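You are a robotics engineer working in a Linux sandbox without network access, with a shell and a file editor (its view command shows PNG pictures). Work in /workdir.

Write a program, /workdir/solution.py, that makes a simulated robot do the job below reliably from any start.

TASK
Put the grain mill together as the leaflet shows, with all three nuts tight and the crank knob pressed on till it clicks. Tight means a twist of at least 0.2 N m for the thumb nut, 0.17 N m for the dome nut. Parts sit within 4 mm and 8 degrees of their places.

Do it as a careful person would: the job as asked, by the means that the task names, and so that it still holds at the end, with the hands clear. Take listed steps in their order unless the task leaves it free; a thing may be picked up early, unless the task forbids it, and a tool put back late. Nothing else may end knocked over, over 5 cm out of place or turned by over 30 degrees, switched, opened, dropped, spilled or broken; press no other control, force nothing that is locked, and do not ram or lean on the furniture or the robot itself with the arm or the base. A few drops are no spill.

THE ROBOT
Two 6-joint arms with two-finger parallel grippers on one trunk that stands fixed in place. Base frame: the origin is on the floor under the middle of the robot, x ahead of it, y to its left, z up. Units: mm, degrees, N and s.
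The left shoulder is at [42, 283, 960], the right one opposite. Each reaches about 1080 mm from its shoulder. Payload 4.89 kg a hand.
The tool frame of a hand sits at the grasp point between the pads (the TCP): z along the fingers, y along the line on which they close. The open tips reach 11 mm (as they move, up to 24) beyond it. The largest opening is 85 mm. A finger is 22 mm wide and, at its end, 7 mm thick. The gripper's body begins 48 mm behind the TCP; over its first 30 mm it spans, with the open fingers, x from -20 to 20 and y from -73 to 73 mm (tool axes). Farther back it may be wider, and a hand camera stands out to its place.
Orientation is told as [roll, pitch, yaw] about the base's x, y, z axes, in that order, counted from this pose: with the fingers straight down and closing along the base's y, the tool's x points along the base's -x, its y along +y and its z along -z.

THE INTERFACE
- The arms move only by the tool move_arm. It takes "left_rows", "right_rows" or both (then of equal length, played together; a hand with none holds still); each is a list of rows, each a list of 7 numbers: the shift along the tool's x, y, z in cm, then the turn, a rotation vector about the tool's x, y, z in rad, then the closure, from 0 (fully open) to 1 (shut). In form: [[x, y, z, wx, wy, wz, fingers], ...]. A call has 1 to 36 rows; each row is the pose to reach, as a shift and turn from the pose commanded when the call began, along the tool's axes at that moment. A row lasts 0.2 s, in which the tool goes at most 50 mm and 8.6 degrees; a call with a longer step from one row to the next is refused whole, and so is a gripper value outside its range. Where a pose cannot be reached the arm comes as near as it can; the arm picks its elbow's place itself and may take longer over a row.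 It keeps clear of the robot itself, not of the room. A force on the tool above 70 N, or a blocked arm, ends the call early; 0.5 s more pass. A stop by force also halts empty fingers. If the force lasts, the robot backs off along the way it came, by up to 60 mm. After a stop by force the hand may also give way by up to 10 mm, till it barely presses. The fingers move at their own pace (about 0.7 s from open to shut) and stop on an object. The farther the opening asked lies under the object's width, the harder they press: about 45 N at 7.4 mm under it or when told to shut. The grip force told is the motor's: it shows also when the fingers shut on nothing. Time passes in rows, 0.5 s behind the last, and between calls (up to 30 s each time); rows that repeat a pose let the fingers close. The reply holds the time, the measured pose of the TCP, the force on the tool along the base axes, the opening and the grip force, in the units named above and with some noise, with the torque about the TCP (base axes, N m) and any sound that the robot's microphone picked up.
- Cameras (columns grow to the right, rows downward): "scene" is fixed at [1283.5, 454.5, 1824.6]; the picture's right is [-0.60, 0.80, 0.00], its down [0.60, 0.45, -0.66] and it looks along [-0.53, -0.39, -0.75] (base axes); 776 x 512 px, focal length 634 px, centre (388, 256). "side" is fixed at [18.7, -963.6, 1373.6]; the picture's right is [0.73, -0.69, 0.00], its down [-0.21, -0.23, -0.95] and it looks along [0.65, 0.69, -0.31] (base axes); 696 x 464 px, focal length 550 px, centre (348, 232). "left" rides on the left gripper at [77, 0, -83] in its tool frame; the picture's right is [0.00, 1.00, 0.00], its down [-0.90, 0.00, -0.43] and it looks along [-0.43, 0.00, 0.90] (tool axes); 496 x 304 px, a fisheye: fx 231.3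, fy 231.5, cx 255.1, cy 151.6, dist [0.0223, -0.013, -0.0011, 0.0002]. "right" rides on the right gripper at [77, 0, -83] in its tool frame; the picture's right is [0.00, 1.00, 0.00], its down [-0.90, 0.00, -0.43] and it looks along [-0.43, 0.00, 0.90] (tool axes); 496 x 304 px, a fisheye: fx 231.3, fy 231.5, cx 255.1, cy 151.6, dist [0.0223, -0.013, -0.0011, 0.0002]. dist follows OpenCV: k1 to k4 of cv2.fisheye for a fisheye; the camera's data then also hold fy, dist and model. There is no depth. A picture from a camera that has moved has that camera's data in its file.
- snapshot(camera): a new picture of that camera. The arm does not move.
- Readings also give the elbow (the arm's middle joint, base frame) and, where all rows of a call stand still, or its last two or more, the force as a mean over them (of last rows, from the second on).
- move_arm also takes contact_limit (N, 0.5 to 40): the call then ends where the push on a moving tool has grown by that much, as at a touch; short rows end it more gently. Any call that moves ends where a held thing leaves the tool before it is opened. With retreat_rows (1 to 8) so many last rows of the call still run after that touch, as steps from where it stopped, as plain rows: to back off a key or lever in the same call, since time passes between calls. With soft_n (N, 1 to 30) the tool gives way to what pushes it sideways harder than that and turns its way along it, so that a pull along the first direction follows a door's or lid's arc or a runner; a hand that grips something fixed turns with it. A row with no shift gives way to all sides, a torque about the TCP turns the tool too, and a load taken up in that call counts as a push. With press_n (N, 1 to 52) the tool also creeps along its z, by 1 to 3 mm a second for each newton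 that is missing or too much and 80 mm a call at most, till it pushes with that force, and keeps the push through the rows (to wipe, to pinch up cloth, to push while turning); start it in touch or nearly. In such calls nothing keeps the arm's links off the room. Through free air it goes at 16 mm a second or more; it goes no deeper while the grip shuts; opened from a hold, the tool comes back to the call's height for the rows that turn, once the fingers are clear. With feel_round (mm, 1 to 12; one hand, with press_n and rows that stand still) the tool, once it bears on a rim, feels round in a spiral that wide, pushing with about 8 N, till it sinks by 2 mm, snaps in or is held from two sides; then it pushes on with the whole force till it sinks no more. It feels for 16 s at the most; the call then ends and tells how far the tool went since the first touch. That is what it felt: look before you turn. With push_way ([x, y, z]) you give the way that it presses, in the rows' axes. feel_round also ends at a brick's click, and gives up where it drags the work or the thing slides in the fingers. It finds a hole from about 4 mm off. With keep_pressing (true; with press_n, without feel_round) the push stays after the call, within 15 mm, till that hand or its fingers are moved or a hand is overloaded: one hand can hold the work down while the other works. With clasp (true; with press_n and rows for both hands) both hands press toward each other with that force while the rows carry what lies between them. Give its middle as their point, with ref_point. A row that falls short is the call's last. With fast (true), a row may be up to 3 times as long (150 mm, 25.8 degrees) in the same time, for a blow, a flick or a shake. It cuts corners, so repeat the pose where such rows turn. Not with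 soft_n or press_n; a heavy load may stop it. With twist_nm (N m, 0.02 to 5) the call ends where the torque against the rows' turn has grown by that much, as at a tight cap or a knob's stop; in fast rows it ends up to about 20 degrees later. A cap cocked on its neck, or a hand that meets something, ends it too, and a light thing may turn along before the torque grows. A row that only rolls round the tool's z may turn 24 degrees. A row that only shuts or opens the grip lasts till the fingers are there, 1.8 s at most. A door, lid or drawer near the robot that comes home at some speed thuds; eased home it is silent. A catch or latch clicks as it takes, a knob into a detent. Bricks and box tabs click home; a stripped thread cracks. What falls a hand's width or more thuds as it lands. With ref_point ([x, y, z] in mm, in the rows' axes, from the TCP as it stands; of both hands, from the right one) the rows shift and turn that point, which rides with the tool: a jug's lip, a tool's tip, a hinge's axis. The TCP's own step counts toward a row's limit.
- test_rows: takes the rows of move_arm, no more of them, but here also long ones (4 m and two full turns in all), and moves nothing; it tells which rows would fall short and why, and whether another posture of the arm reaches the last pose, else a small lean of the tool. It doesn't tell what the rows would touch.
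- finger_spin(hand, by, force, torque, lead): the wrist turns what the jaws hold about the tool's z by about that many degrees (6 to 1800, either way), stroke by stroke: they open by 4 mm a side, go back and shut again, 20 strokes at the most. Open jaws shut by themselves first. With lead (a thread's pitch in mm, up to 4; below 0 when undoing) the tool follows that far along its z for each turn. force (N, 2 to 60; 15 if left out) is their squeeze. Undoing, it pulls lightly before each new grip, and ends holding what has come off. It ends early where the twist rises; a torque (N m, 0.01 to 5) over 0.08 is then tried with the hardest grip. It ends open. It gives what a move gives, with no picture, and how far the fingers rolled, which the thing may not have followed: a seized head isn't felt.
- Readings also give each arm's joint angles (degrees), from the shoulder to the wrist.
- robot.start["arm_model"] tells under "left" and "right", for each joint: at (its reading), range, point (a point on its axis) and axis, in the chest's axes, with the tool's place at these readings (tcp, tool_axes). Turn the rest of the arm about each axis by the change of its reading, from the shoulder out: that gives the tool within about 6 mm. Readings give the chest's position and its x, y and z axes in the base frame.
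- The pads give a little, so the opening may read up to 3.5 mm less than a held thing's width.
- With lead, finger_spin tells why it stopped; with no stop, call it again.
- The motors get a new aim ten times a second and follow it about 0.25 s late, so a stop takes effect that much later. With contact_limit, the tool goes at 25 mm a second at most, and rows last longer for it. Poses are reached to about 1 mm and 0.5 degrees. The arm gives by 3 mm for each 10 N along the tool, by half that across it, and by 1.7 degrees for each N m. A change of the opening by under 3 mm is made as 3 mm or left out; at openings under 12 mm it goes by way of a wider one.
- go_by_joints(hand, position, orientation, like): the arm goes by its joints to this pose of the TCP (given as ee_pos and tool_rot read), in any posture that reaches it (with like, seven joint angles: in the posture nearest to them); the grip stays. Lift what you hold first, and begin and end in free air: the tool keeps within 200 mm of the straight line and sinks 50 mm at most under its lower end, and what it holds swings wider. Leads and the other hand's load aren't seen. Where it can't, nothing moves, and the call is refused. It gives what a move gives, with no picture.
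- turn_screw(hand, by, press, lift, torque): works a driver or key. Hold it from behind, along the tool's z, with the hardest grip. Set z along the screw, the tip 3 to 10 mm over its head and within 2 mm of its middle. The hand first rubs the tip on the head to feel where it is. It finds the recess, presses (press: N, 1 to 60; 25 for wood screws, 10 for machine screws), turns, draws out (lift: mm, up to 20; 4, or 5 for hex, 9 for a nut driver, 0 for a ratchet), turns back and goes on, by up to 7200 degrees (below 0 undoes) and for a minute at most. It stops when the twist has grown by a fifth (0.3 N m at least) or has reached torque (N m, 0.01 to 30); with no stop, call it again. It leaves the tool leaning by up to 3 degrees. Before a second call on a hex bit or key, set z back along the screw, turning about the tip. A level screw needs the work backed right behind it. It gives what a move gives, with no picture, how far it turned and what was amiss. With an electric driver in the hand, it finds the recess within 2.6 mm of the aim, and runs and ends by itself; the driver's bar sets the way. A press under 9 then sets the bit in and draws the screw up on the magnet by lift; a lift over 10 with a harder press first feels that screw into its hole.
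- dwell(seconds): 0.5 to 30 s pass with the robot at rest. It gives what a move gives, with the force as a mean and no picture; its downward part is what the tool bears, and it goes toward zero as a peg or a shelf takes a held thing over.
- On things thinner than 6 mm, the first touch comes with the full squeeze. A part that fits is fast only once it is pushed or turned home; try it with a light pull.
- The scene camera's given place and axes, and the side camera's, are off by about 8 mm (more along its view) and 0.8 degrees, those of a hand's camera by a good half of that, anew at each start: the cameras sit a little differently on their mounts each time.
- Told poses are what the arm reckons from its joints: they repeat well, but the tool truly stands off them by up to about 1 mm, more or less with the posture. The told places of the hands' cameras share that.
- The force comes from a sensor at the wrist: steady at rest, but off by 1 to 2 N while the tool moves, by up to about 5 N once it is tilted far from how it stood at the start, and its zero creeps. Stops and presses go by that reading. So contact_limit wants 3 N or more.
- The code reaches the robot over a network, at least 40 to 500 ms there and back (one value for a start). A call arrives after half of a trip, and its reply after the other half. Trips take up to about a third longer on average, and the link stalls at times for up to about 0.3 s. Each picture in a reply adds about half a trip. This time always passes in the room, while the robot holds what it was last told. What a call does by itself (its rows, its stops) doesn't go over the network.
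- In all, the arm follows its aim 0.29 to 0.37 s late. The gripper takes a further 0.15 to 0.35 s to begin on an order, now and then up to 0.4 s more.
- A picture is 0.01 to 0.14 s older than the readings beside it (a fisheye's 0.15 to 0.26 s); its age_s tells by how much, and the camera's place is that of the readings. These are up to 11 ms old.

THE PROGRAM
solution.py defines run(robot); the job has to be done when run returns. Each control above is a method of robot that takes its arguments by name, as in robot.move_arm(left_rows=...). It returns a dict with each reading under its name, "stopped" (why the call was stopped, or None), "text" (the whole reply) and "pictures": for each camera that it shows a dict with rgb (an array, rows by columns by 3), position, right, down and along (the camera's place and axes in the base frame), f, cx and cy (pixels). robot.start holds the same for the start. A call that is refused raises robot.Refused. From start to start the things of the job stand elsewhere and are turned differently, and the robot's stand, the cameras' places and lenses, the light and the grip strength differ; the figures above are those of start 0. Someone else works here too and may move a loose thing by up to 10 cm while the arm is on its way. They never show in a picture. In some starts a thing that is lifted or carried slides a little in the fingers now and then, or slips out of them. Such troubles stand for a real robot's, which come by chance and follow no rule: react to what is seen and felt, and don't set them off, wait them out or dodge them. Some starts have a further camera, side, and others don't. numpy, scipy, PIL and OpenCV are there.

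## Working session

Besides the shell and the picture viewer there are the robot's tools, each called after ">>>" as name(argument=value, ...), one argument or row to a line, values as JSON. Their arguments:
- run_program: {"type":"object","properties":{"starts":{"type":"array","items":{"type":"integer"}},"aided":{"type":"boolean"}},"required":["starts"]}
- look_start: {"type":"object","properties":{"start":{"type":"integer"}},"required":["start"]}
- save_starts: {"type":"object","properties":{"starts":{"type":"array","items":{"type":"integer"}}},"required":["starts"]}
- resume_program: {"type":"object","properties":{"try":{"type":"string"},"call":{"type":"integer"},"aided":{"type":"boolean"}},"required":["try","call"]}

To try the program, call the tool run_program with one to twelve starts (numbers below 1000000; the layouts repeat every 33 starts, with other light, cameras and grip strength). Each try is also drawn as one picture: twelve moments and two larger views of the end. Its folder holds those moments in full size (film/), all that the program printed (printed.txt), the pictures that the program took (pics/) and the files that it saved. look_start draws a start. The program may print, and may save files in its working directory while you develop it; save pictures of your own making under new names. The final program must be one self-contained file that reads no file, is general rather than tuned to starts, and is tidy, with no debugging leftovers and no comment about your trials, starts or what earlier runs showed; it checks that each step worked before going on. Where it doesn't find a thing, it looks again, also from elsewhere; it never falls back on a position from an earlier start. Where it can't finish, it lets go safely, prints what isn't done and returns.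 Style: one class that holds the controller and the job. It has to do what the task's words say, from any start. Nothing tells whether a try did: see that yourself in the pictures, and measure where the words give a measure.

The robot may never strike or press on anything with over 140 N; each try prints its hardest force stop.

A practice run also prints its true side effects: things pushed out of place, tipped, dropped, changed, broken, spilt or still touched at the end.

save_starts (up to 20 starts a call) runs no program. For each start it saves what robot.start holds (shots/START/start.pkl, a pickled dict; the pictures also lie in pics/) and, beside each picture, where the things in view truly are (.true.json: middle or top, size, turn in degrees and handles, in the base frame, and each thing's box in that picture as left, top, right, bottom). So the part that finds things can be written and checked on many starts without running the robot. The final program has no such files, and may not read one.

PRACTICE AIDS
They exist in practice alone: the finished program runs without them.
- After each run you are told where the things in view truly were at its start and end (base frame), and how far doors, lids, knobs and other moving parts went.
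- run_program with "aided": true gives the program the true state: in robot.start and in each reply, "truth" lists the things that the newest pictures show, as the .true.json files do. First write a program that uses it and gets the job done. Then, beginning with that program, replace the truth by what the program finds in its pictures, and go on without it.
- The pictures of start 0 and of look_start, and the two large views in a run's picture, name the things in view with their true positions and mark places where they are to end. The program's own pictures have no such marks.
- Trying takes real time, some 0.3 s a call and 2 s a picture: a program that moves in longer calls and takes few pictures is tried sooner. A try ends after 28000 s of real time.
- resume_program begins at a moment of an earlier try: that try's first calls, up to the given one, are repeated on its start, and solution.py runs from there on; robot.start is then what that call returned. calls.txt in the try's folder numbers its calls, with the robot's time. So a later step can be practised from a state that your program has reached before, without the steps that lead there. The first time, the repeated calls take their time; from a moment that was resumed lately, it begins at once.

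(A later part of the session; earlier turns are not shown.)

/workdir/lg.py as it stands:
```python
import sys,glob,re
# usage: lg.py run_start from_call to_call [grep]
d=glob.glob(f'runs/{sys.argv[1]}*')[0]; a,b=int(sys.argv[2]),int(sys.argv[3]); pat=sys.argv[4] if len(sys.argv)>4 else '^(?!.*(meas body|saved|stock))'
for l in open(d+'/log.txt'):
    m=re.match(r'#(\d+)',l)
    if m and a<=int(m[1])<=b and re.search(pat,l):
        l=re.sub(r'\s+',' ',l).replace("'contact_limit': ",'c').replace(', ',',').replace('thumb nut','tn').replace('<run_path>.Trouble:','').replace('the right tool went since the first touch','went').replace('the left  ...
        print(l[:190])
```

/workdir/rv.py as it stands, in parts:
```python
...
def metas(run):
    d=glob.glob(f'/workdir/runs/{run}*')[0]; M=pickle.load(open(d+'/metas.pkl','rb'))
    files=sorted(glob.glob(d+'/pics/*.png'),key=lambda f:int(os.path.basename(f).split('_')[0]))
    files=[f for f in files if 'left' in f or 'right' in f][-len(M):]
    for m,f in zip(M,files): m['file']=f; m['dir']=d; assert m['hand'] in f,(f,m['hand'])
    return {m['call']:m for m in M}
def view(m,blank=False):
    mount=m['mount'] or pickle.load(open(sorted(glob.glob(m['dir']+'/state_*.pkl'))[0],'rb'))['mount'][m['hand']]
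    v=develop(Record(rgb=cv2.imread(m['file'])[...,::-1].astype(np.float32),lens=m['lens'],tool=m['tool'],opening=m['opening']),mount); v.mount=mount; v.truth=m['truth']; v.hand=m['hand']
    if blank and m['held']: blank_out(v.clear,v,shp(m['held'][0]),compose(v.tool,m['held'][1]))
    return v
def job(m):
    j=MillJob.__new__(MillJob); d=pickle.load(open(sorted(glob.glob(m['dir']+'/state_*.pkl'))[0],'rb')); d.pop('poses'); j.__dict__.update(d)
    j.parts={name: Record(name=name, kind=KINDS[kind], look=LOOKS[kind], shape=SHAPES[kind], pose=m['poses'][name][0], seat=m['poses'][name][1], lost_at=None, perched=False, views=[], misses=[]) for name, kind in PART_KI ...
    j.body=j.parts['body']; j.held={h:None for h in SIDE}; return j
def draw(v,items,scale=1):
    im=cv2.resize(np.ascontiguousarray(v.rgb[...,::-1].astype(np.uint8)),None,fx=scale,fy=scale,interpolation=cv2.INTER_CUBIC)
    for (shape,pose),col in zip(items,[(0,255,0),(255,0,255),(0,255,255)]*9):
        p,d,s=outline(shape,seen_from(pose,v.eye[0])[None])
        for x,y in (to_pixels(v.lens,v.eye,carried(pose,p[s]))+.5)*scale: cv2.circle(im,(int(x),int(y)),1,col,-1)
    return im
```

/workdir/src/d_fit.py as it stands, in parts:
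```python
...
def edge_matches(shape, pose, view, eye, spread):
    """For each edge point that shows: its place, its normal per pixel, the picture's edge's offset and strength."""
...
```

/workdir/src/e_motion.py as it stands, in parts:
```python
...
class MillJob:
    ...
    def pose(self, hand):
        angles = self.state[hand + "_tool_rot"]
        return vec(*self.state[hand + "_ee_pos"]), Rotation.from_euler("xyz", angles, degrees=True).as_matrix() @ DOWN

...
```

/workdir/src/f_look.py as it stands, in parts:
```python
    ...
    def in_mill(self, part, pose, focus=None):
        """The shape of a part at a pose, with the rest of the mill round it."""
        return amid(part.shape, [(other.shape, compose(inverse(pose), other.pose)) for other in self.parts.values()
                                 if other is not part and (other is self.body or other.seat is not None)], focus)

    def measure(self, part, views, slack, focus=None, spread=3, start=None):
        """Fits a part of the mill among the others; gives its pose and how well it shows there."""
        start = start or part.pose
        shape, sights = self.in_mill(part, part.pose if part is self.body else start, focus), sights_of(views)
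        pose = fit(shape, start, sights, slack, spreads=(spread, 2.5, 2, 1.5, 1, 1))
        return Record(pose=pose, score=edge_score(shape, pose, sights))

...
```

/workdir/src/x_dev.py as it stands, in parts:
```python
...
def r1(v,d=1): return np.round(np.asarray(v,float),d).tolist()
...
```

View /workdir/v.png

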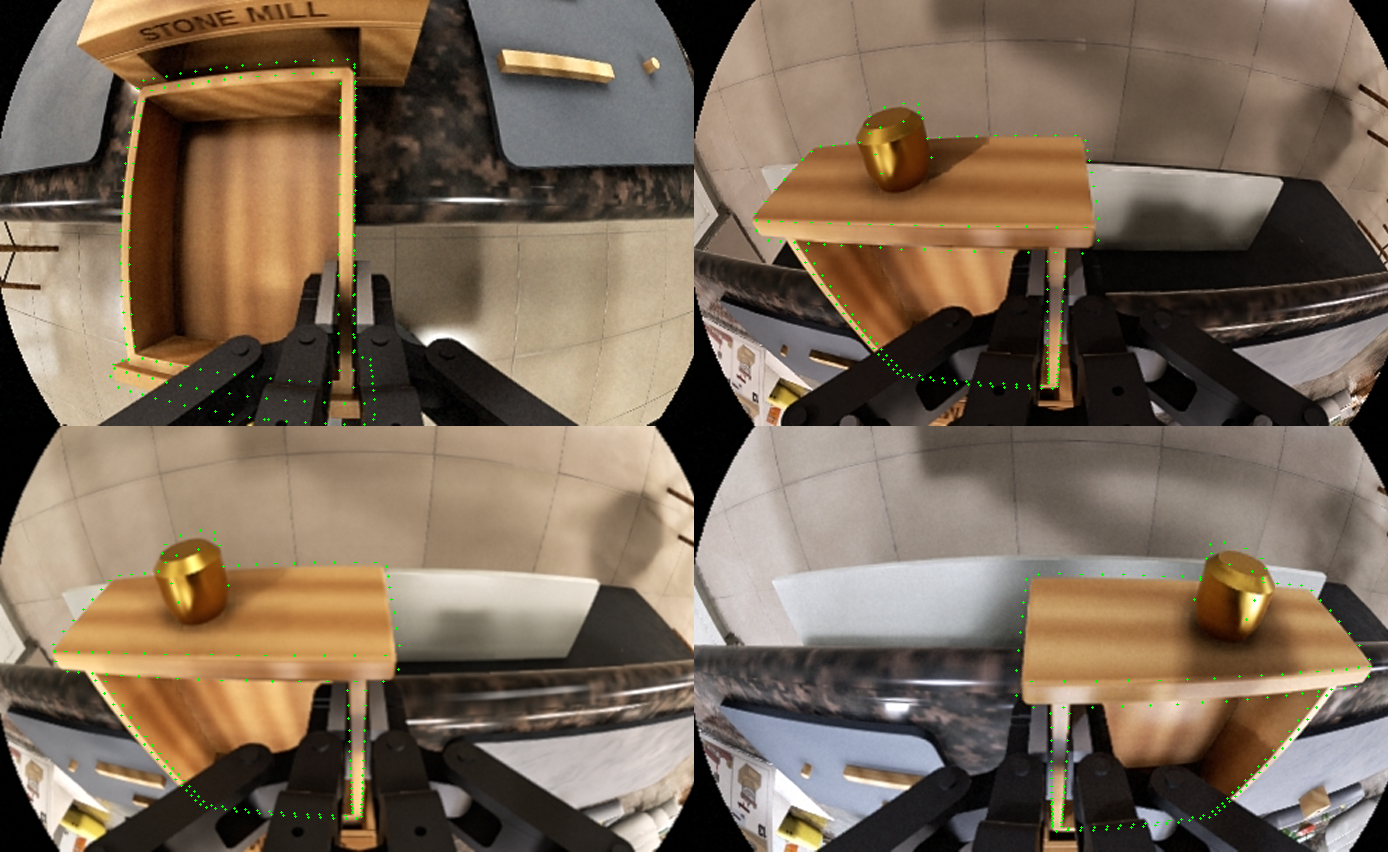

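```bash
cd /workdir && export OMP_NUM_THREADS=1 && python3 lg.py 033_start66 186 310 '.' | cut -c1-140; echo; python3 lg.py 033_start68 460 490 '.' | cut -c1-130
```

```text
#186 t519 meas body 2 0.72 [0.1,0.2,-0.0] [-0.0,0.0,0.3] err [0.7,0.4,0.5] tilt 0/0 yaw -88/-89 
#186 t519 meas hopper 2 0.71 [1.0,-0.9,-0.6] [0.0,0.3,-0.0] err [0.3,0.0,-0.1] tilt 0/0 yaw -28/-126 
#186 t519 saved 10 at call 186 
#186 t519 == 10 mount_bridge cpu 105 
#198 t547 confirm bridge True 2 0.51 err [-0.5,1.4,0.1] tilt 0/0 yaw -0/0 
#200 t553 plan plan_step right -4.4 cost 2.0 play 14 tilt 30 drop 0 err [-0.7,1.4,0.7] tilt 0/0 yaw 0/0 
#201 t557 r {c8} [147.3,39.1,43.2] F [-0.2,2.2,-0.9] Mz -0.14 op 39.9 0.1 q 11 
#205 t566 gauge [0.2,-0.1,0.3] [0.1,0.1,0.0] 0.46 err [-0.7,0.3,-0.3] tilt 0/0 yaw 91/91 
#205 t566 meas body 1 0.18 [4.0,0.6,0.0] [-0.0,0.0,-0.4] err [1.4,-3.6,0.5] tilt 0/0 yaw -89/-89 
#205 t566 meas body 1 0.24 [-16.1,-17.0,0.0] [-0.0,0.0,9.9] err [-16.7,16.1,0.5] tilt 0/0 yaw -79/-89 
#205 t566 meas body 1 0.28 [-1.0,-12.2,0.0] [-0.0,0.0,5.1] err [-11.6,1.1,0.5] tilt 0/0 yaw -83/-89 
#205 t566 meas body 1 0.23 [0.6,-17.5,0.0] [-0.0,0.0,-0.4] err [-16.8,-0.7,0.5] tilt 0/0 yaw -89/-89 
#205 t566 !!!! CLEAR  the mill is not where it was 
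#207 t578 r {c5} [147.4,60.5,18.4] F [0.3,2.1,-0.5] Mz -0.14 op 26.1 37.1 q 11 STOP 25 (right) 
#215 t597 meas body 3 0.57 [-0.8,-0.6,-0.0] [-0.0,0.0,0.2] err [0.0,1.2,0.5] tilt 0/0 yaw -88/-89 
#226 t624 confirm bridge True 2 0.48 err [-0.1,1.3,-0.8] tilt 0/0 yaw 0/0 
#228 t628 plan plan_step right -4.4 cost 2.0 play 14 tilt 30 drop 0 err [-0.1,1.3,0.7] tilt 0/0 yaw 0/0 
#229 t632 r {c8} [147.3,39.6,43.1] F [0.1,2.1,-1.1] Mz -0.15 op 39.9 0.0 q 11 
#233 t641 gauge [0.4,-0.1,0.4] [0.1,-0.1,0.1] 0.37 err [-0.1,1.4,-0.0] tilt 0/0 yaw 92/92 
#233 t641 meas body 1 0.00 [-3.8,0.1,0.0] [0.0,-0.0,-0.1] err [0.1,5.0,0.5] tilt 0/0 yaw -88/-89 
#233 t641 meas body 1 0.25 [-19.8,-18.0,0.0] [0.0,-0.0,10.2] err [-18.6,20.4,0.5] tilt 0/0 yaw -78/-89 
#233 t641 meas body 1 0.30 [0.9,-11.2,0.0] [0.0,-0.0,4.6] err [-11.2,-0.1,0.5] tilt 0/0 yaw -84/-89 
#233 t641 meas body 1 0.25 [-1.9,-17.6,0.0] [0.0,-0.0,-0.2] err [-17.6,2.6,0.5] tilt 0/0 yaw -88/-89 
#233 t641 meas body focus 1 0.34 [0.1,0.1,0.0] [-0.0,0.0,-0.0] err [1.4,-5.9,0.5] tilt 0/0 yaw -89/-89 
#235 t646 gauge [0.3,-0.1,0.4] [0.2,-0.1,0.2] 0.39 err [-0.1,1.0,-0.3] tilt 0/0 yaw 91/91 
#235 t646 meas body 2 0.57 [0.2,-0.4,-0.0] [0.0,0.0,-0.3] err [1.0,-6.0,0.5] tilt 0/0 yaw -89/-89 
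#235 t646 meas body focus 2 0.53 [0.0,0.0,-0.0] [0.0,0.0,-0.0] err [1.0,-6.0,0.5] tilt 0/0 yaw -89/-89 
#236 t649 r {c5} [-0.6,0.1,235.1] F [0.7,1.3,1.0] Mz 0.04 op 26.1 36.5 q -79 STOP 8 (right) 
#237 t652 r {'press_n': 3.3} [0.3,0.1,235.1] F [0.7,0.6,2.3] Mz 0.03 op 26.1 36.4 q -79 
#238 t658 r {'press_n': 3.3} [0.1,0.2,235.1] F [0.7,0.7,3.0] Mz 0.02 op 26.1 36.7 q -79 
#239 t664 r {'press_n': 3.3} [-0.1,-0.4,235.1] F [1.0,0.3,3.3] Mz 0.04 op 26.1 37.0 q -79 
#240 t672 r {'press_n': 3.3} [-0.4,-0.4,235.2] F [1.5,0.5,3.2] Mz 0.06 op 26.1 37.5 q -79 
#241 t674 r {c5} [-0.6,-0.7,235.2] F [0.8,0.3,1.8] Mz 0.03 op 26.1 36.8 q -79 STOP 5 (right) 
#244 t678 gauge [0.3,-0.1,0.4] [0.2,-0.1,0.2] 0.41 err [-0.6,1.0,-0.0] tilt 0/0 yaw 91/91 
#244 t678 meas body 1 0.13 [2.2,0.4,0.0] [-0.0,-0.0,-0.3] err [1.4,-8.1,0.5] tilt 0/0 yaw -89/-89 
#244 t678 meas body 1 0.28 [-16.6,-17.8,0.0] [-0.0,-0.0,10.2] err [-17.0,10.4,0.5] tilt 0/0 yaw -79/-89 
#244 t678 meas body 1 0.20 [-0.8,-12.3,0.0] [-0.0,-0.0,5.1] err [-11.3,-5.4,0.5] tilt 0/0 yaw -84/-89 
#244 t678 meas body 1 0.21 [-0.6,-20.0,0.0] [-0.0,-0.0,-2.0] err [-19.0,-5.7,0.5] tilt 0/0 yaw -91/-89 
#244 t678 !!!! CLEAR  the mill is not where it was 
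#246 t691 r {c5} [140.5,63.0,18.4] F [0.2,2.3,0.0] Mz -0.15 op 26.1 36.5 q 10 STOP 25 (right) 
#254 t709 meas body 3 0.37 [-0.1,-1.1,0.0] [0.0,-0.0,1.0] err [-0.1,-5.8,0.5] tilt 0/0 yaw -88/-89 
#265 t732 confirm bridge True 2 0.52 err [-0.4,1.9,0.1] tilt 0/0 yaw -180/1 
#267 t738 plan plan_step right -4.0 cost 2.0 play 14 tilt 30 drop 0 err [-0.5,1.8,0.6] tilt 0/0 yaw -179/1 
#268 t742 r {c8} [148.3,39.0,43.3] F [-0.3,2.0,-0.9] Mz -0.16 op 39.9 0.1 q 10 
#272 t752 gauge [0.3,-0.0,0.4] [0.1,0.1,-0.1] 0.40 err [-0.9,0.5,-0.2] tilt 0/1 yaw 92/92 
#272 t752 meas body 1 0.25 [-0.1,-0.1,0.0] [-0.0,-0.0,0.1] err [-0.1,1.4,0.5] tilt 0/0 yaw -88/-89 
#272 t752 meas body 1 0.13 [4.1,-20.0,0.0] [-0.0,-0.0,9.5] err [-19.9,-3.4,0.5] tilt 0/0 yaw -79/-89 
#272 t752 meas body 1 0.30 [-0.8,-11.7,0.0] [-0.0,-0.0,4.8] err [-11.8,1.8,0.5] tilt 0/0 yaw -83/-89 
#272 t752 meas body 1 0.00 [-18.5,-17.4,0.0] [-0.0,-0.0,-0.0] err [-18.0,19.3,0.5] tilt 0/0 yaw -88/-89 
#272 t752 meas body focus 1 0.35 [0.0,-0.0,-0.0] [0.0,0.0,0.0] err [-11.8,1.8,0.5] tilt 0/0 yaw -83/-89 
#274 t756 gauge [0.3,-0.0,0.3] [-0.2,0.3,-0.2] 0.43 err [-0.4,0.3,0.1] tilt 0/0 yaw 97/97 
#274 t756 meas body 2 0.25 [0.1,0.4,0.0] [-0.0,0.0,0.4] err [-11.4,1.8,0.5] tilt 0/0 yaw -83/-89 
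#274 t756 meas body 2 0.54 [2.7,12.2,-0.0] [0.0,-0.0,-5.7] err [0.6,0.6,0.5] tilt 0/0 yaw -89/-89 
#274 t756 meas body 2 0.27 [1.3,12.9,-0.0] [0.0,-0.0,-9.2] err [1.1,2.0,0.5] tilt 0/0 yaw -93/-89 
#274 t756 meas body 2 0.19 [-11.2,1.0,-0.0] [0.0,0.0,9.0] err [-12.1,13.0,0.5] tilt 0/0 yaw -74/-89 
#274 t756 meas body focus 2 0.58 [-0.0,0.0,0.0] [0.0,-0.0,0.0] err [0.7,0.6,0.5] tilt 0/0 yaw -89/-89 
#276 t764 r {c5} [-0.2,-0.5,180.9] F [0.6,1.3,-0.7] Mz 0.09 op 26.1 36.9 q -78 STOP 25 (right) 
#277 t767 r {'press_n': 6.8} [-0.3,-0.3,178.0] F [0.7,0.6,5.9] Mz 0.09 op 26.1 36.3 q -78 
#282 t776 meas body 2 0.59 [-0.7,-0.6,0.0] [-0.0,0.0,0.9] err [0.1,1.3,0.5] tilt 0/0 yaw -88/-89 
#282 t776 meas bridge 2 0.54 [0.0,-0.7,3.8] [-3.8,-4.6,-0.9] err [-0.6,0.9,-0.2] tilt 6/4 yaw 91/91 
#286 t783 meas body 2 0.65 [-0.7,-0.7,0.0] [-0.0,-0.0,-0.0] err [-0.6,2.0,0.5] tilt 0/0 yaw -88/-89 
#286 t783 meas bridge 4 0.55 [-0.4,-1.3,3.1] [-2.8,-4.3,-0.9] err [-0.5,1.3,-0.9] tilt 5/4 yaw 91/91 
#286 t783 meas bridge 4 0.54 [-0.4,-1.3,3.1] [-2.9,-4.3,-0.9] err [-0.6,1.3,-0.9] tilt 5/4 yaw 91/91 
#286 t783 meas bridge 4 0.54 [-0.3,-1.5,3.2] [-3.6,-4.3,-0.9] err [-0.5,1.3,-0.8] tilt 6/4 yaw 91/91 
#286 t783 meas bridge 4 0.27 [-1.0,-1.2,11.5] [-5.0,-0.2,-0.7] err [-0.8,1.0,7.5] tilt 5/4 yaw 91/91 
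#286 t783 meas bridge 4 0.24 [-0.1,-0.6,18.2] [4.0,1.2,0.0] err [-0.7,2.0,14.1] tilt 4/4 yaw 92/91 
#286 t783 !!!! CLEAR  the bridge is not in its seat 
#296 t813 plan plan_step left -2.3 cost 1.0 play 14 tilt 11 drop 0 err [-0.5,1.3,-0.9] tilt 5/4 yaw 91/91 
#297 t816 l {c8} [-31.7,0.5,208.5] F [0.1,-0.3,1.1] Mz -0.01 op 39.9 0.2 q -70 
#301 t823 gauge [-0.2,0.1,-0.2] [0.2,-0.6,0.1] 0.52 err [0.6,2.3,-0.8] tilt 1/3 yaw -88/92 
#301 t823 meas body 1 0.00 [-0.0,0.0,-0.0] [0.0,0.0,-0.0] err [-0.6,2.0,0.5] tilt 0/0 yaw -88/-89 
#301 t823 meas body 1 0.21 [9.6,-19.4,-0.0] [0.0,0.0,-4.4] err [-19.8,-8.2,0.5] tilt 0/0 yaw -93/-89 
#301 t823 meas body 1 0.32 [8.2,-11.7,-0.0] [0.0,0.0,-13.1] err [-12.1,-6.6,0.5] tilt 0/0 yaw -101/-89 
#301 t823 meas body 1 0.12 [21.5,-17.7,-0.0] [0.0,0.0,5.9] err [-17.7,-20.0,0.5] tilt 0/0 yaw -82/-89 
#301 t823 meas body focus 1 0.43 [-0.0,0.0,-0.0] [0.0,0.0,0.0] err [-9.1,-3.3,0.5] tilt 0/0 yaw -102/-89 
#303 t827 gauge [-0.2,0.2,-0.2] [0.2,-0.6,-0.0] 0.55 err [0.7,2.3,-0.6] tilt 0/3 yaw -102/78 
#303 t827 meas body 2 0.26 [-0.2,0.4,0.0] [0.0,-0.0,-0.3] err [-8.7,-3.2,0.5] tilt 0/0 yaw -102/-89 
#303 t827 meas body 2 0.69 [-6.2,9.2,-0.0] [0.0,-0.0,13.6] err [1.2,0.9,0.5] tilt 0/0 yaw -88/-89 
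#303 t827 meas body 2 0.36 [-1.5,9.8,0.0] [-0.0,0.0,6.8] err [0.7,-3.8,0.5] tilt 0/0 yaw -95/-89 
#303 t827 meas body 2 0.26 [-7.3,-2.8,-0.0] [0.0,-0.0,1.2] err [-10.4,4.4,0.5] tilt 0/0 yaw -101/-89 
#303 t827 meas body focus 2 0.37 [-0.4,0.2,-0.0] [-0.0,-0.0,-0.0] err [1.3,1.3,0.5] tilt 0/0 yaw -88/-89 
#305 t836 l {c5} [-0.6,0.0,175.4] F [0.8,-0.2,1.8] Mz 0.01 op 26.1 36.9 q -70 STOP 30 (left) 
#310 t845 meas body 2 0.70 [0.5,-0.3,-0.0] [0.0,0.0,-0.1] err [0.9,0.3,0.5] tilt 0/0 yaw -89/-89 
#310 t845 meas bridge 2 0.61 [-0.7,0.8,-0.4] [0.9,-0.5,-0.4] err [0.6,1.1,-0.4] tilt 1/0 yaw -89/91 
#310 t845 saved 11 at call 310 
#310 t845 == 11 mount_thumb_nut first tn False cpu 121 

#462 t1144 confirm crank True 2 0.54 err [0.8,0.3,-0.1] tilt 0/0 yaw 0/0 
#464 t1148 plan plan_step left -1.9 cost 1.0 play 14 tilt 15 drop 0 err [0.7,0.0,1.2] tilt 0/0 yaw 0/0 
#465 t1151 l {c8} [199.4,-27.1,44.2] F [0.8,-0.2,0.8] Mz 0.0 op 35.6 0.0 q 35 
#469 t1159 gauge [0.2,-0.0,0.1] [0.2,-0.7,-0.0] 0.42 err [0.5,-0.7,0.4] tilt 1/0 yaw -10/-9 
#469 t1159 meas body 1 0.00 [0.3,0.3,-0.0] [-0.0,0.0,0.0] err [0.7,-0.5,0.5] tilt 0/0 yaw -90/-90 
#469 t1159 meas body 1 0.00 [0.3,0.3,-0.0] [-0.0,0.0,0.0] err [0.7,-0.5,0.5] tilt 0/0 yaw -90/-90 
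#469 t1159 meas body 1 0.29 [11.8,13.6,-0.0] [-0.0,0.0,9.9] err [14.0,-12.1,0.5] tilt 0/0 yaw -81/-90 
#469 t1159 meas body 1 0.00 [6.2,-3.5,0.0] [-0.0,0.0,-9.9] err [-3.1,-6.4,0.5] tilt 0/0 yaw -100/-90 
#469 t1159 !!!! CLEAR  the mill is not where it was 
#471 t1168 l {c5} [200.6,-68.8,18.4] F [1.0,-0.4,1.0] Mz 0.03 op 21.9 34.2 q 35 STOP 25 (left) 
#479 t1186 meas body 3 0.65 [0.2,-0.2,-0.0] [-0.0,-0.0,-0.1] err [0.3,-0.5,0.5] tilt 0/0 yaw -91/-90 
#483 t1192 confirm crank True 2 0.42 err [0.7,-0.1,0.6] tilt 0/0 yaw 0/0 
#485 t1195 plan plan_step left -1.6 cost 1.0 play 14 tilt 15 drop 0 err [0.8,-0.1,1.5] tilt 0/0 yaw 0/0 
#486 t1198 l {c8} [199.8,-27.1,44.2] F [0.6,-0.6,0.4] Mz 0.04 op 35.9 0.1 q 35 
#490 t1206 gauge [0.2,-0.0,0.2] [-0.1,-0.8,-0.0] 0.36 err [0.2,0.2,1.6] tilt 1/0 yaw -10/-10 
#490 t1206 meas body 1 0.56 [-0.5,0.5,0.0] [0.0,0.0,-0.1] err [0.7,-0.0,0.5] tilt 0/0 yaw -91/-90 
#490 t1206 meas spindle focus 1 0.55 [-0.5,-0.3,-0.0] [0.0,-0.0,0.0] err [0.2,-0.2,0.5] tilt 0/0 yaw -10/-99 
```

```bash
cd /workdir && export OMP_NUM_THREADS=1 && cat > t.py <<'E'
from rv import *
ims=[]; M=metas('033_start66')
for k in (205,233,235,301):
    m=M[k]; v=view(m,True); j=job(m); sh=j.in_mill(j.body,j.body.pose)
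    v.rgb=v.rgb*(0.6+0.4*(v.clear>0))[...,None]
    ims.append(draw(v,[(sh,j.body.pose)],1.2)); print(k,m['truth']['body'],r1(j.body.pose[0]))
cv2.imwrite('v.png',np.vstack([np.hstack(ims[:2]),np.hstack(ims[2:])]))
E
python3 t.py
```

```text
205 {'name': 'mill body', 'centre': [684.0, -16.0, 1013.0], 'size': [150.0, 150.0, 197.0], 'yaw': -89.0, 'tilt': 0, 'foot_top_z': [915.0, 1112.0]} [684.7, -15.6, 915.0]
233 {'name': 'mill body', 'centre': [684.0, -16.0, 1013.0], 'size': [150.0, 150.0, 197.0], 'yaw': -89.0, 'tilt': 0, 'foot_top_z': [915.0, 1112.0]} [684.0, -14.8, 915.0]
235 {'name': 'mill body', 'centre': [684.0, -16.0, 1013.0], 'size': [150.0, 150.0, 197.0], 'yaw': -89.0, 'tilt': 0, 'foot_top_z': [915.0, 1112.0]} [685.3, -21.8, 915.0]
301 {'name': 'mill body', 'centre': [684.0, -16.0, 1013.0], 'size': [150.0, 150.0, 197.0], 'yaw': -89.0, 'tilt': 0, 'foot_top_z': [915.0, 1112.0]} [683.4, -14.0, 915.0]
```

View /workdir/v.png

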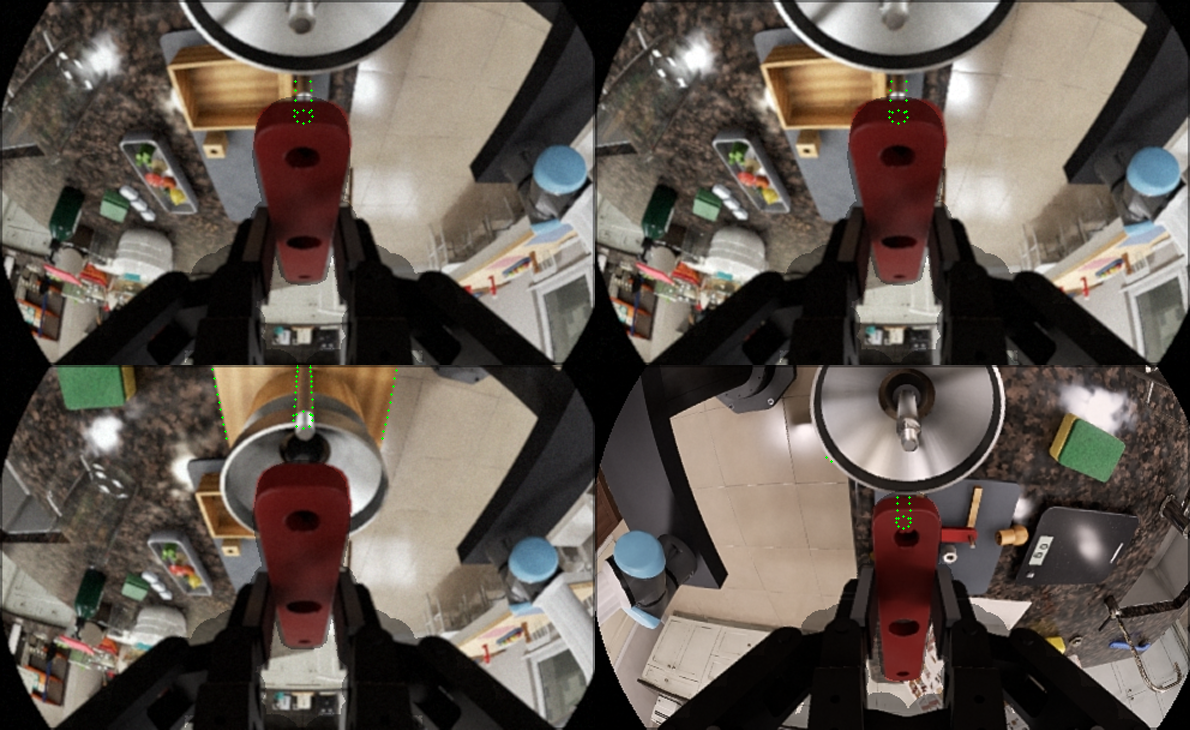

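```bash
cd /workdir && export OMP_NUM_THREADS=1 && cat > t.py <<'E'
from rv import *
import collections
D=collections.defaultdict(list)
for s in (66,68,69,76):
    M=metas(f'033_start{s}'); last=None
    for k,m in M.items():
        if m['piece']<3: continue
        name=m['held'] and m['held'][0]; first=name and name!=last; last=name
        if not name: continue
        v=view(m,True); j=job(m); t=m['truth'].get('body'); sh=j.in_mill(j.body,j.body.pose)
        e=edge_matches(sh,j.body.pose,v,v.eye,1); n=len(e.points) if e else 0
        f=j.measure(j.body,[v],(4,4,.02,.01,.01,3))
        D[name].append(('' if first else '+')+f'{n}:{f.score:.2f}')
for n,v in D.items(): print(n,*v)
E
python3 t.py
```

```text
bed stone 97:0.65 +97:0.63 114:0.71 +95:0.65 114:0.69 +99:0.72 99:0.65 +100:0.69
spring 126:0.64 +110:0.61 129:0.55 +113:0.57 23:0.33 +108:0.51 79:0.67 +124:0.73
runner stone 97:0.65 +87:0.61 111:0.66 +91:0.64 114:0.67 +95:0.67 97:0.65 +91:0.67
spindle 68:0.62 +115:0.65 137:0.71 +158:0.70 114:0.71 +128:0.73 67:0.59 +132:0.62
feed cone 98:0.64 +89:0.57 90:0.55 +88:0.51 90:0.67 +92:0.68 89:0.72 +86:0.69
casing 54:0.62 +94:0.62 55:0.62 +97:0.64 67:0.66 +106:0.67 58:0.58 +89:0.59
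hopper 45:0.61 +102:0.65 44:0.62 +99:0.62 55:0.67 +106:0.68 49:0.55 +100:0.64
bridge 4:0.23 4:0.00 +45:0.58 +4:0.11 4:0.25 +46:0.18 0:0.00 +107:0.33 6:0.32 +54:0.60 6:0.37 +56:0.68 6:0.44 +53:0.64
first thumb nut 87:0.58 +91:0.62 99:0.60 +172:0.60 43:0.66 +57:0.74 95:0.67 +103:0.71
second thumb nut 22:0.45 +20:0.61 40:0.65 +56:0.60 85:0.80 +152:0.80 24:0.56 +24:0.68
bushing 9:0.49 +31:0.52 22:0.68 +63:0.66 19:0.61 +108:0.74 11:0.40 +40:0.58
collar 33:0.74 +41:0.70 16:0.70 +89:0.72 27:0.71 +107:0.83 33:0.82 +43:0.81
crank 19:0.68 +24:0.72 4:0.00 4:0.56 +7:0.60 11:0.76 +16:0.80 30:0.83 +26:0.79
dome nut 9:0.67 +53:0.60 13:0.60 +104:0.60 27:0.80 +34:0.84 9:0.60 +93:0.71
knob 42:0.54 +70:0.59 68:0.70 +152:0.63 69:0.78 +153:0.74 37:0.63 +12:0.74
tray 5:0.00 9:0.15 72:0.51 +76:0.52 +77:0.57 66:0.53 +86:0.53 4:0.17 +5:0.20
```

```bash
cd /workdir && for s in 66 68 69 76; do grep -h "focus 1\|== " runs/033_start$s/log.txt | awk '{ if ($3=="==") printf "| %s ", $4; else { for(i=1;i<=NF;i++) if ($i=="focus") printf "%s ", $(i+2) } }'; echo; done;  python3 lg.py 033_start69 187 240 '^(?!.*meas body)' | cut -c1-140
```

```text
| 0 | 1 | 2 | 3 0.73 | 4 0.57 | 5 0.72 | 6 0.63 | 7 0.36 | 8 0.69 | 9 0.58 | 10 0.34 0.35 0.43 | 11 0.48 | 12 0.28 | 13 | 14 0.39 | 15 0.42 | 16 0.36 | 17 0.40 | 18 0.45 | 19 | 20 
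| 0 | 1 | 2 | 3 0.78 | 4 0.60 | 5 0.73 | 6 0.64 | 7 0.40 | 8 0.69 | 9 0.61 | 10 0.42 | 11 0.36 | 12 0.46 | 13 | 14 0.40 | 15 0.35 | 16 0.55 | 17 0.54 | 18 0.45 | 19 | 20 
| 0 | 1 | 2 | 3 0.77 | 4 0.65 | 5 0.75 | 6 0.70 | 7 0.38 | 8 0.72 | 9 0.60 | 10 0.48 | 11 0.53 | 12 0.52 | 13 | 14 0.31 | 15 0.44 | 16 0.35 | 17 0.40 | 18 0.51 | 19 | 20 
| 0 | 1 | 2 | 3 0.73 | 4 0.72 | 5 0.73 | 6 0.59 | 7 0.57 | 8 0.66 | 9 0.55 | 10 0.60 | 11 0.49 | 12 0.54 | 13 | 14 0.44 | 15 0.61 | 16 0.35 | 17 0.53 | 18 0.00 | 19 | 20 
#187 t516 meas hopper 2 0.73 [-0.1,-1.7,0.3] [-0.4,0.2,-0.0] err [-0.4,-0.5,0.8] tilt 0/0 yaw -30/-140 
#187 t516 saved 10 at call 187 
#187 t516 == 10 mount_bridge cpu 117 
#199 t542 confirm bridge True 2 0.52 err [0.3,-0.5,-0.4] tilt 0/0 yaw 4/4 
#201 t549 plan plan_step right -3.7 cost 2.0 play 14 tilt 30 drop 0 err [0.3,-0.5,-0.1] tilt 1/0 yaw 4/4 
#202 t552 r {c8} [144.2,-42.2,41.7] F [0.0,-0.6,0.5] Mz 0.12 op 40.0 0.1 q 19 
#205 t557 r {} [131.7,-40.1,203.3] F [-0.2,-1.1,0.1] Mz 0.12 op 0.0 23.0 q 15 STOP 6 (right hand): the held thing left the tool 
#205 t557 !!!! CLEAR  the bridge slipped out of the fingers 
#220 t588 HUNT bridge 0 err [0.9,-0.6,-0.6] tilt 0/0 yaw 9/10 
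#224 t594 confirm bridge True 2 0.61 err [0.8,-0.8,-0.3] tilt 0/0 yaw 9/10 
#226 t598 plan plan_step right -3.6 cost 2.0 play 14 tilt 30 drop 0 err [0.8,-0.6,-0.2] tilt 0/0 yaw 9/10 
#227 t602 r {c8} [144.7,-45.3,41.9] F [-0.5,-1.2,0.1] Mz 0.13 op 40.0 0.1 q 13 
#231 t610 gauge [-0.0,-0.0,-0.0] [0.3,-0.3,0.1] 0.54 err [-0.2,-0.5,-0.8] tilt 0/1 yaw 90/90 
#233 t614 gauge [-0.1,-0.0,-0.1] [0.1,-0.3,-0.0] 0.56 err [0.4,-0.1,-0.8] tilt 0/1 yaw 90/90 
#235 t623 r {c5} [-0.5,-0.0,174.7] F [1.7,-0.3,1.1] Mz 0.13 op 26.0 28.6 q -66 STOP 30 (right) 
#240 t631 meas bridge 2 0.62 [-0.9,0.1,-0.3] [-0.2,-0.3,-0.2] err [0.3,-0.9,-0.3] tilt 0/0 yaw 90/90 
#240 t631 saved 11 at call 240 
#240 t631 == 11 mount_thumb_nut first tn False cpu 124 
```

```bash
cd /workdir && python3 lg.py 033_start76 431 515 '^(?!.*(meas body|twist_nm.: 0.16.*[0-9] $))' | cut -c1-150; echo; python3 lg.py 033_start68 325 352 | cut -c1-140
```

```text
#431 t1162 spin crank -127.5 err [1.4,-1.9,5.0] tilt 0/8 yaw 142/142 
#436 t1182 meas dome nut 1 0.51 [-1.1,0.7,0.0] [-0.0,-0.0,-0.0] err [-0.1,0.8,-0.2] tilt 0/1 yaw 6/-60 
#438 t1187 r {c8} [-0.7,-1.3,257.9] F [-1.0,1.0,0.8] Mz 0.0 op 33.3 0.0 q -155 
#440 t1194 r {'twist_nm': 0.16} [-0.4,-1.1,257.4] F [-0.3,-0.2,0.6] Mz 0.01 op 24.1 32.8 q 160 
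#442 t1203 r {'twist_nm': 0.16} [-0.3,-1.3,256.1] F [-0.3,0.2,0.2] Mz 0.0 op 24.1 31.9 q 160 
#444 t1213 r {'twist_nm': 0.16} [-0.3,-1.5,255.2] F [1.0,-0.8,0.3] Mz -0.01 op 24.1 32.6 q 160 
#446 t1222 r {'twist_nm': 0.16} [-0.2,-1.2,254.1] F [0.3,-0.7,0.9] Mz -0.01 op 24.1 32.8 q 160 
#448 t1232 r {'twist_nm': 0.16} [-0.3,-1.2,253.2] F [0.9,-0.8,0.6] Mz 0.01 op 24.1 32.9 q 160 
#450 t1242 r {'twist_nm': 0.16} [-0.5,-1.4,252.5] F [0.2,-0.8,0.5] Mz 0.01 op 24.1 32.7 q 160 
#452 t1251 r {'twist_nm': 0.16} [-0.5,-1.4,251.7] F [-1.5,0.3,0.6] Mz 0.07 op 24.1 32.8 q 160 
#454 t1258 r {'twist_nm': 0.16} [-0.9,-1.5,251.5] F [-1.0,1.2,1.0] Mz -0.04 op 24.1 33.6 q -121 STOP 3 (right hand): the torque grew by the amount ask
#461 t1272 r {c4} [-0.7,-1.7,268.5] F [-0.8,1.5,1.4] Mz -0.02 op 0.0 23.8 q -21 STOP 10 (right) 
#462 t1274 r {'press_n': 50.5,'keep_pressing': True} [-0.3,-2.4,268.3] F [2.0,1.4,50.3] Mz -0.02 op 0.0 22.8 q -20 
#463 t1276 r {'press_n': 50,'keep_pressing': True} [-0.1,-2.6,268.3] F [2.0,1.2,49.9] Mz 0.05 op 0.0 23.4 q -12 
#464 t1278 r {'press_n': 50,'keep_pressing': True} [-0.1,-2.8,268.2] F [0.9,0.2,49.2] Mz 0.23 op 0.0 22.8 q -3 
#465 t1280 felt dome nut 0.26 
#470 t1291 spin crank -144.8 err [0.9,-1.3,0.0] tilt 0/1 yaw 125/125 
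#474 t1302 meas dome nut 2 0.58 [-1.3,-0.6,1.3] [2.4,0.5,0.0] err [-0.3,-0.3,0.7] tilt 2/1 yaw -90/-145 
#474 t1302 saved 18 at call 474 
#474 t1302 == 18 mount_knob cpu 133 
#478 t1310 confirm knob True 2 0.47 
#480 t1316 plan plan_step right -9.1 cost 5.5 play 14 tilt 23 drop 0 
#481 t1319 r {c8} [232.5,-0.6,38.2] F [-1.5,0.3,1.0] Mz 0.07 op 44.0 0.0 q 84 
#485 t1329 gauge [-0.2,-0.0,-0.3] [-0.3,-0.4,-0.5] 0.35 
#485 t1329 spin crank -144.3 err [-0.5,-1.8,-0.0] tilt 0/1 yaw 125/125 
#485 t1329 meas crank focus 1 0.00 [0.0,0.0,0.0] [0.0,0.0,0.0] err [-0.5,-1.8,-0.0] tilt 0/1 yaw 125/125 
#487 t1332 gauge [-0.1,0.1,-0.2] [-0.1,-0.8,-0.2] 0.33 
#487 t1332 spin crank -144.9 err [0.0,-1.7,-0.0] tilt 0/1 yaw 124/125 
#487 t1332 meas crank focus 2 0.60 [0.0,-0.5,0.0] [0.0,0.0,-0.0] err [0.4,-1.3,-0.0] tilt 0/1 yaw 124/125 
#489 t1340 r {c5} [-74.5,-51.7,223.5] F [1.7,4.6,4.2] Mz -0.03 op 29.1 32.5 q 150 STOP 19 (right) 
#494 t1351 meas knob 2 0.42 [0.5,-1.2,-0.1] [1.3,-0.9,0.0] 
#497 t1360 meas knob 1 0.44 [-0.0,-1.5,-0.0] [0.0,-0.0,0.0] 
#500 t1367 l {c4} [-74.4,-53.4,294.5] F [1.0,0.4,1.4] Mz -0.01 op 0.0 27.0 q 0 STOP 12 (left) 
#501 t1370 l {'press_n': 29.4} [-74.9,-54.0,292.3] F [-1.6,2.5,29.3] Mz 0.01 op 0.0 26.4 q 0 heard: snap 
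#502 t1372 saved 19 at call 502 
#502 t1372 == 19 set_crank cpu 137 
#505 t1381 meas dome nut 1 0.57 [-0.8,-0.4,0.0] [0.0,-0.0,0.0] err [-0.1,-0.6,-0.5] tilt 0/1 yaw -90/-145 
#507 t1386 r {c8} [-1.8,-1.2,251.4] F [-1.3,1.3,0.5] Mz -0.01 op 31.9 0.1 q 72 
#515 t1404 spin crank -0.6 err [0.4,-0.0,0.0] tilt 0/0 yaw -91/-90 
#515 t1404 saved 20 at call 515 
#515 t1404 == 20 mount_tray cpu 141 

#325 t871 l {'twist_nm': 0.16} [-62.5,1.0,214.0] F [0.7,3.6,-0.3] Mz 0.05 op 25.9 33.9 q -160 
#327 t880 l {'twist_nm': 0.16} [-63.0,0.7,213.3] F [0.0,0.2,0.0] Mz -0.11 op 25.9 33.4 q -77 STOP 12 (left hand): the torque grew by the amo
#334 t892 l {c4} [-62.5,1.4,224.3] F [0.5,0.3,0.1] Mz -0.01 op 11.1 0.0 q 20 STOP 10 (left) 
#335 t894 l {'press_n': 50.4,'keep_pressing': True} [-62.4,0.9,224.1] F [0.1,1.7,50.1] Mz -0.04 op 10.0 13.3 q 20 
#336 t896 l {'press_n': 50,'keep_pressing': True} [-62.2,0.9,224.1] F [1.4,-0.7,50.3] Mz 0.09 op 9.2 10.8 q 12 
#337 t897 l {'press_n': 50,'keep_pressing': True} [-61.9,0.7,224.1] F [1.8,-1.5,50.0] Mz 0.07 op 9.2 10.0 q 2 
#338 t899 l {'press_n': 50,'keep_pressing': True} [-61.7,0.7,224.1] F [-0.5,-2.0,50.1] Mz 0.1 op 8.9 8.9 q -6 
#339 t900 l {'press_n': 50,'keep_pressing': True} [-61.4,0.7,224.2] F [-0.5,-2.2,49.8] Mz 0.12 op 8.4 7.4 q -15 
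#340 t902 felt second tn 0.15 
#347 t913 l {c4} [-60.9,0.8,224.2] F [0.0,0.3,0.6] Mz -0.01 op 11.1 0.0 q 20 STOP 10 (left) 
#348 t915 l {'press_n': 50.4,'keep_pressing': True} [-60.9,0.4,224.0] F [-2.1,0.6,50.2] Mz 0.0 op 11.9 2.1 q 20 
#349 t917 l {'press_n': 50,'keep_pressing': True} [-61.0,0.4,224.0] F [-2.3,0.2,50.3] Mz 0.3 op 11.9 1.9 q 12 
#350 t919 felt second tn 0.32 
```

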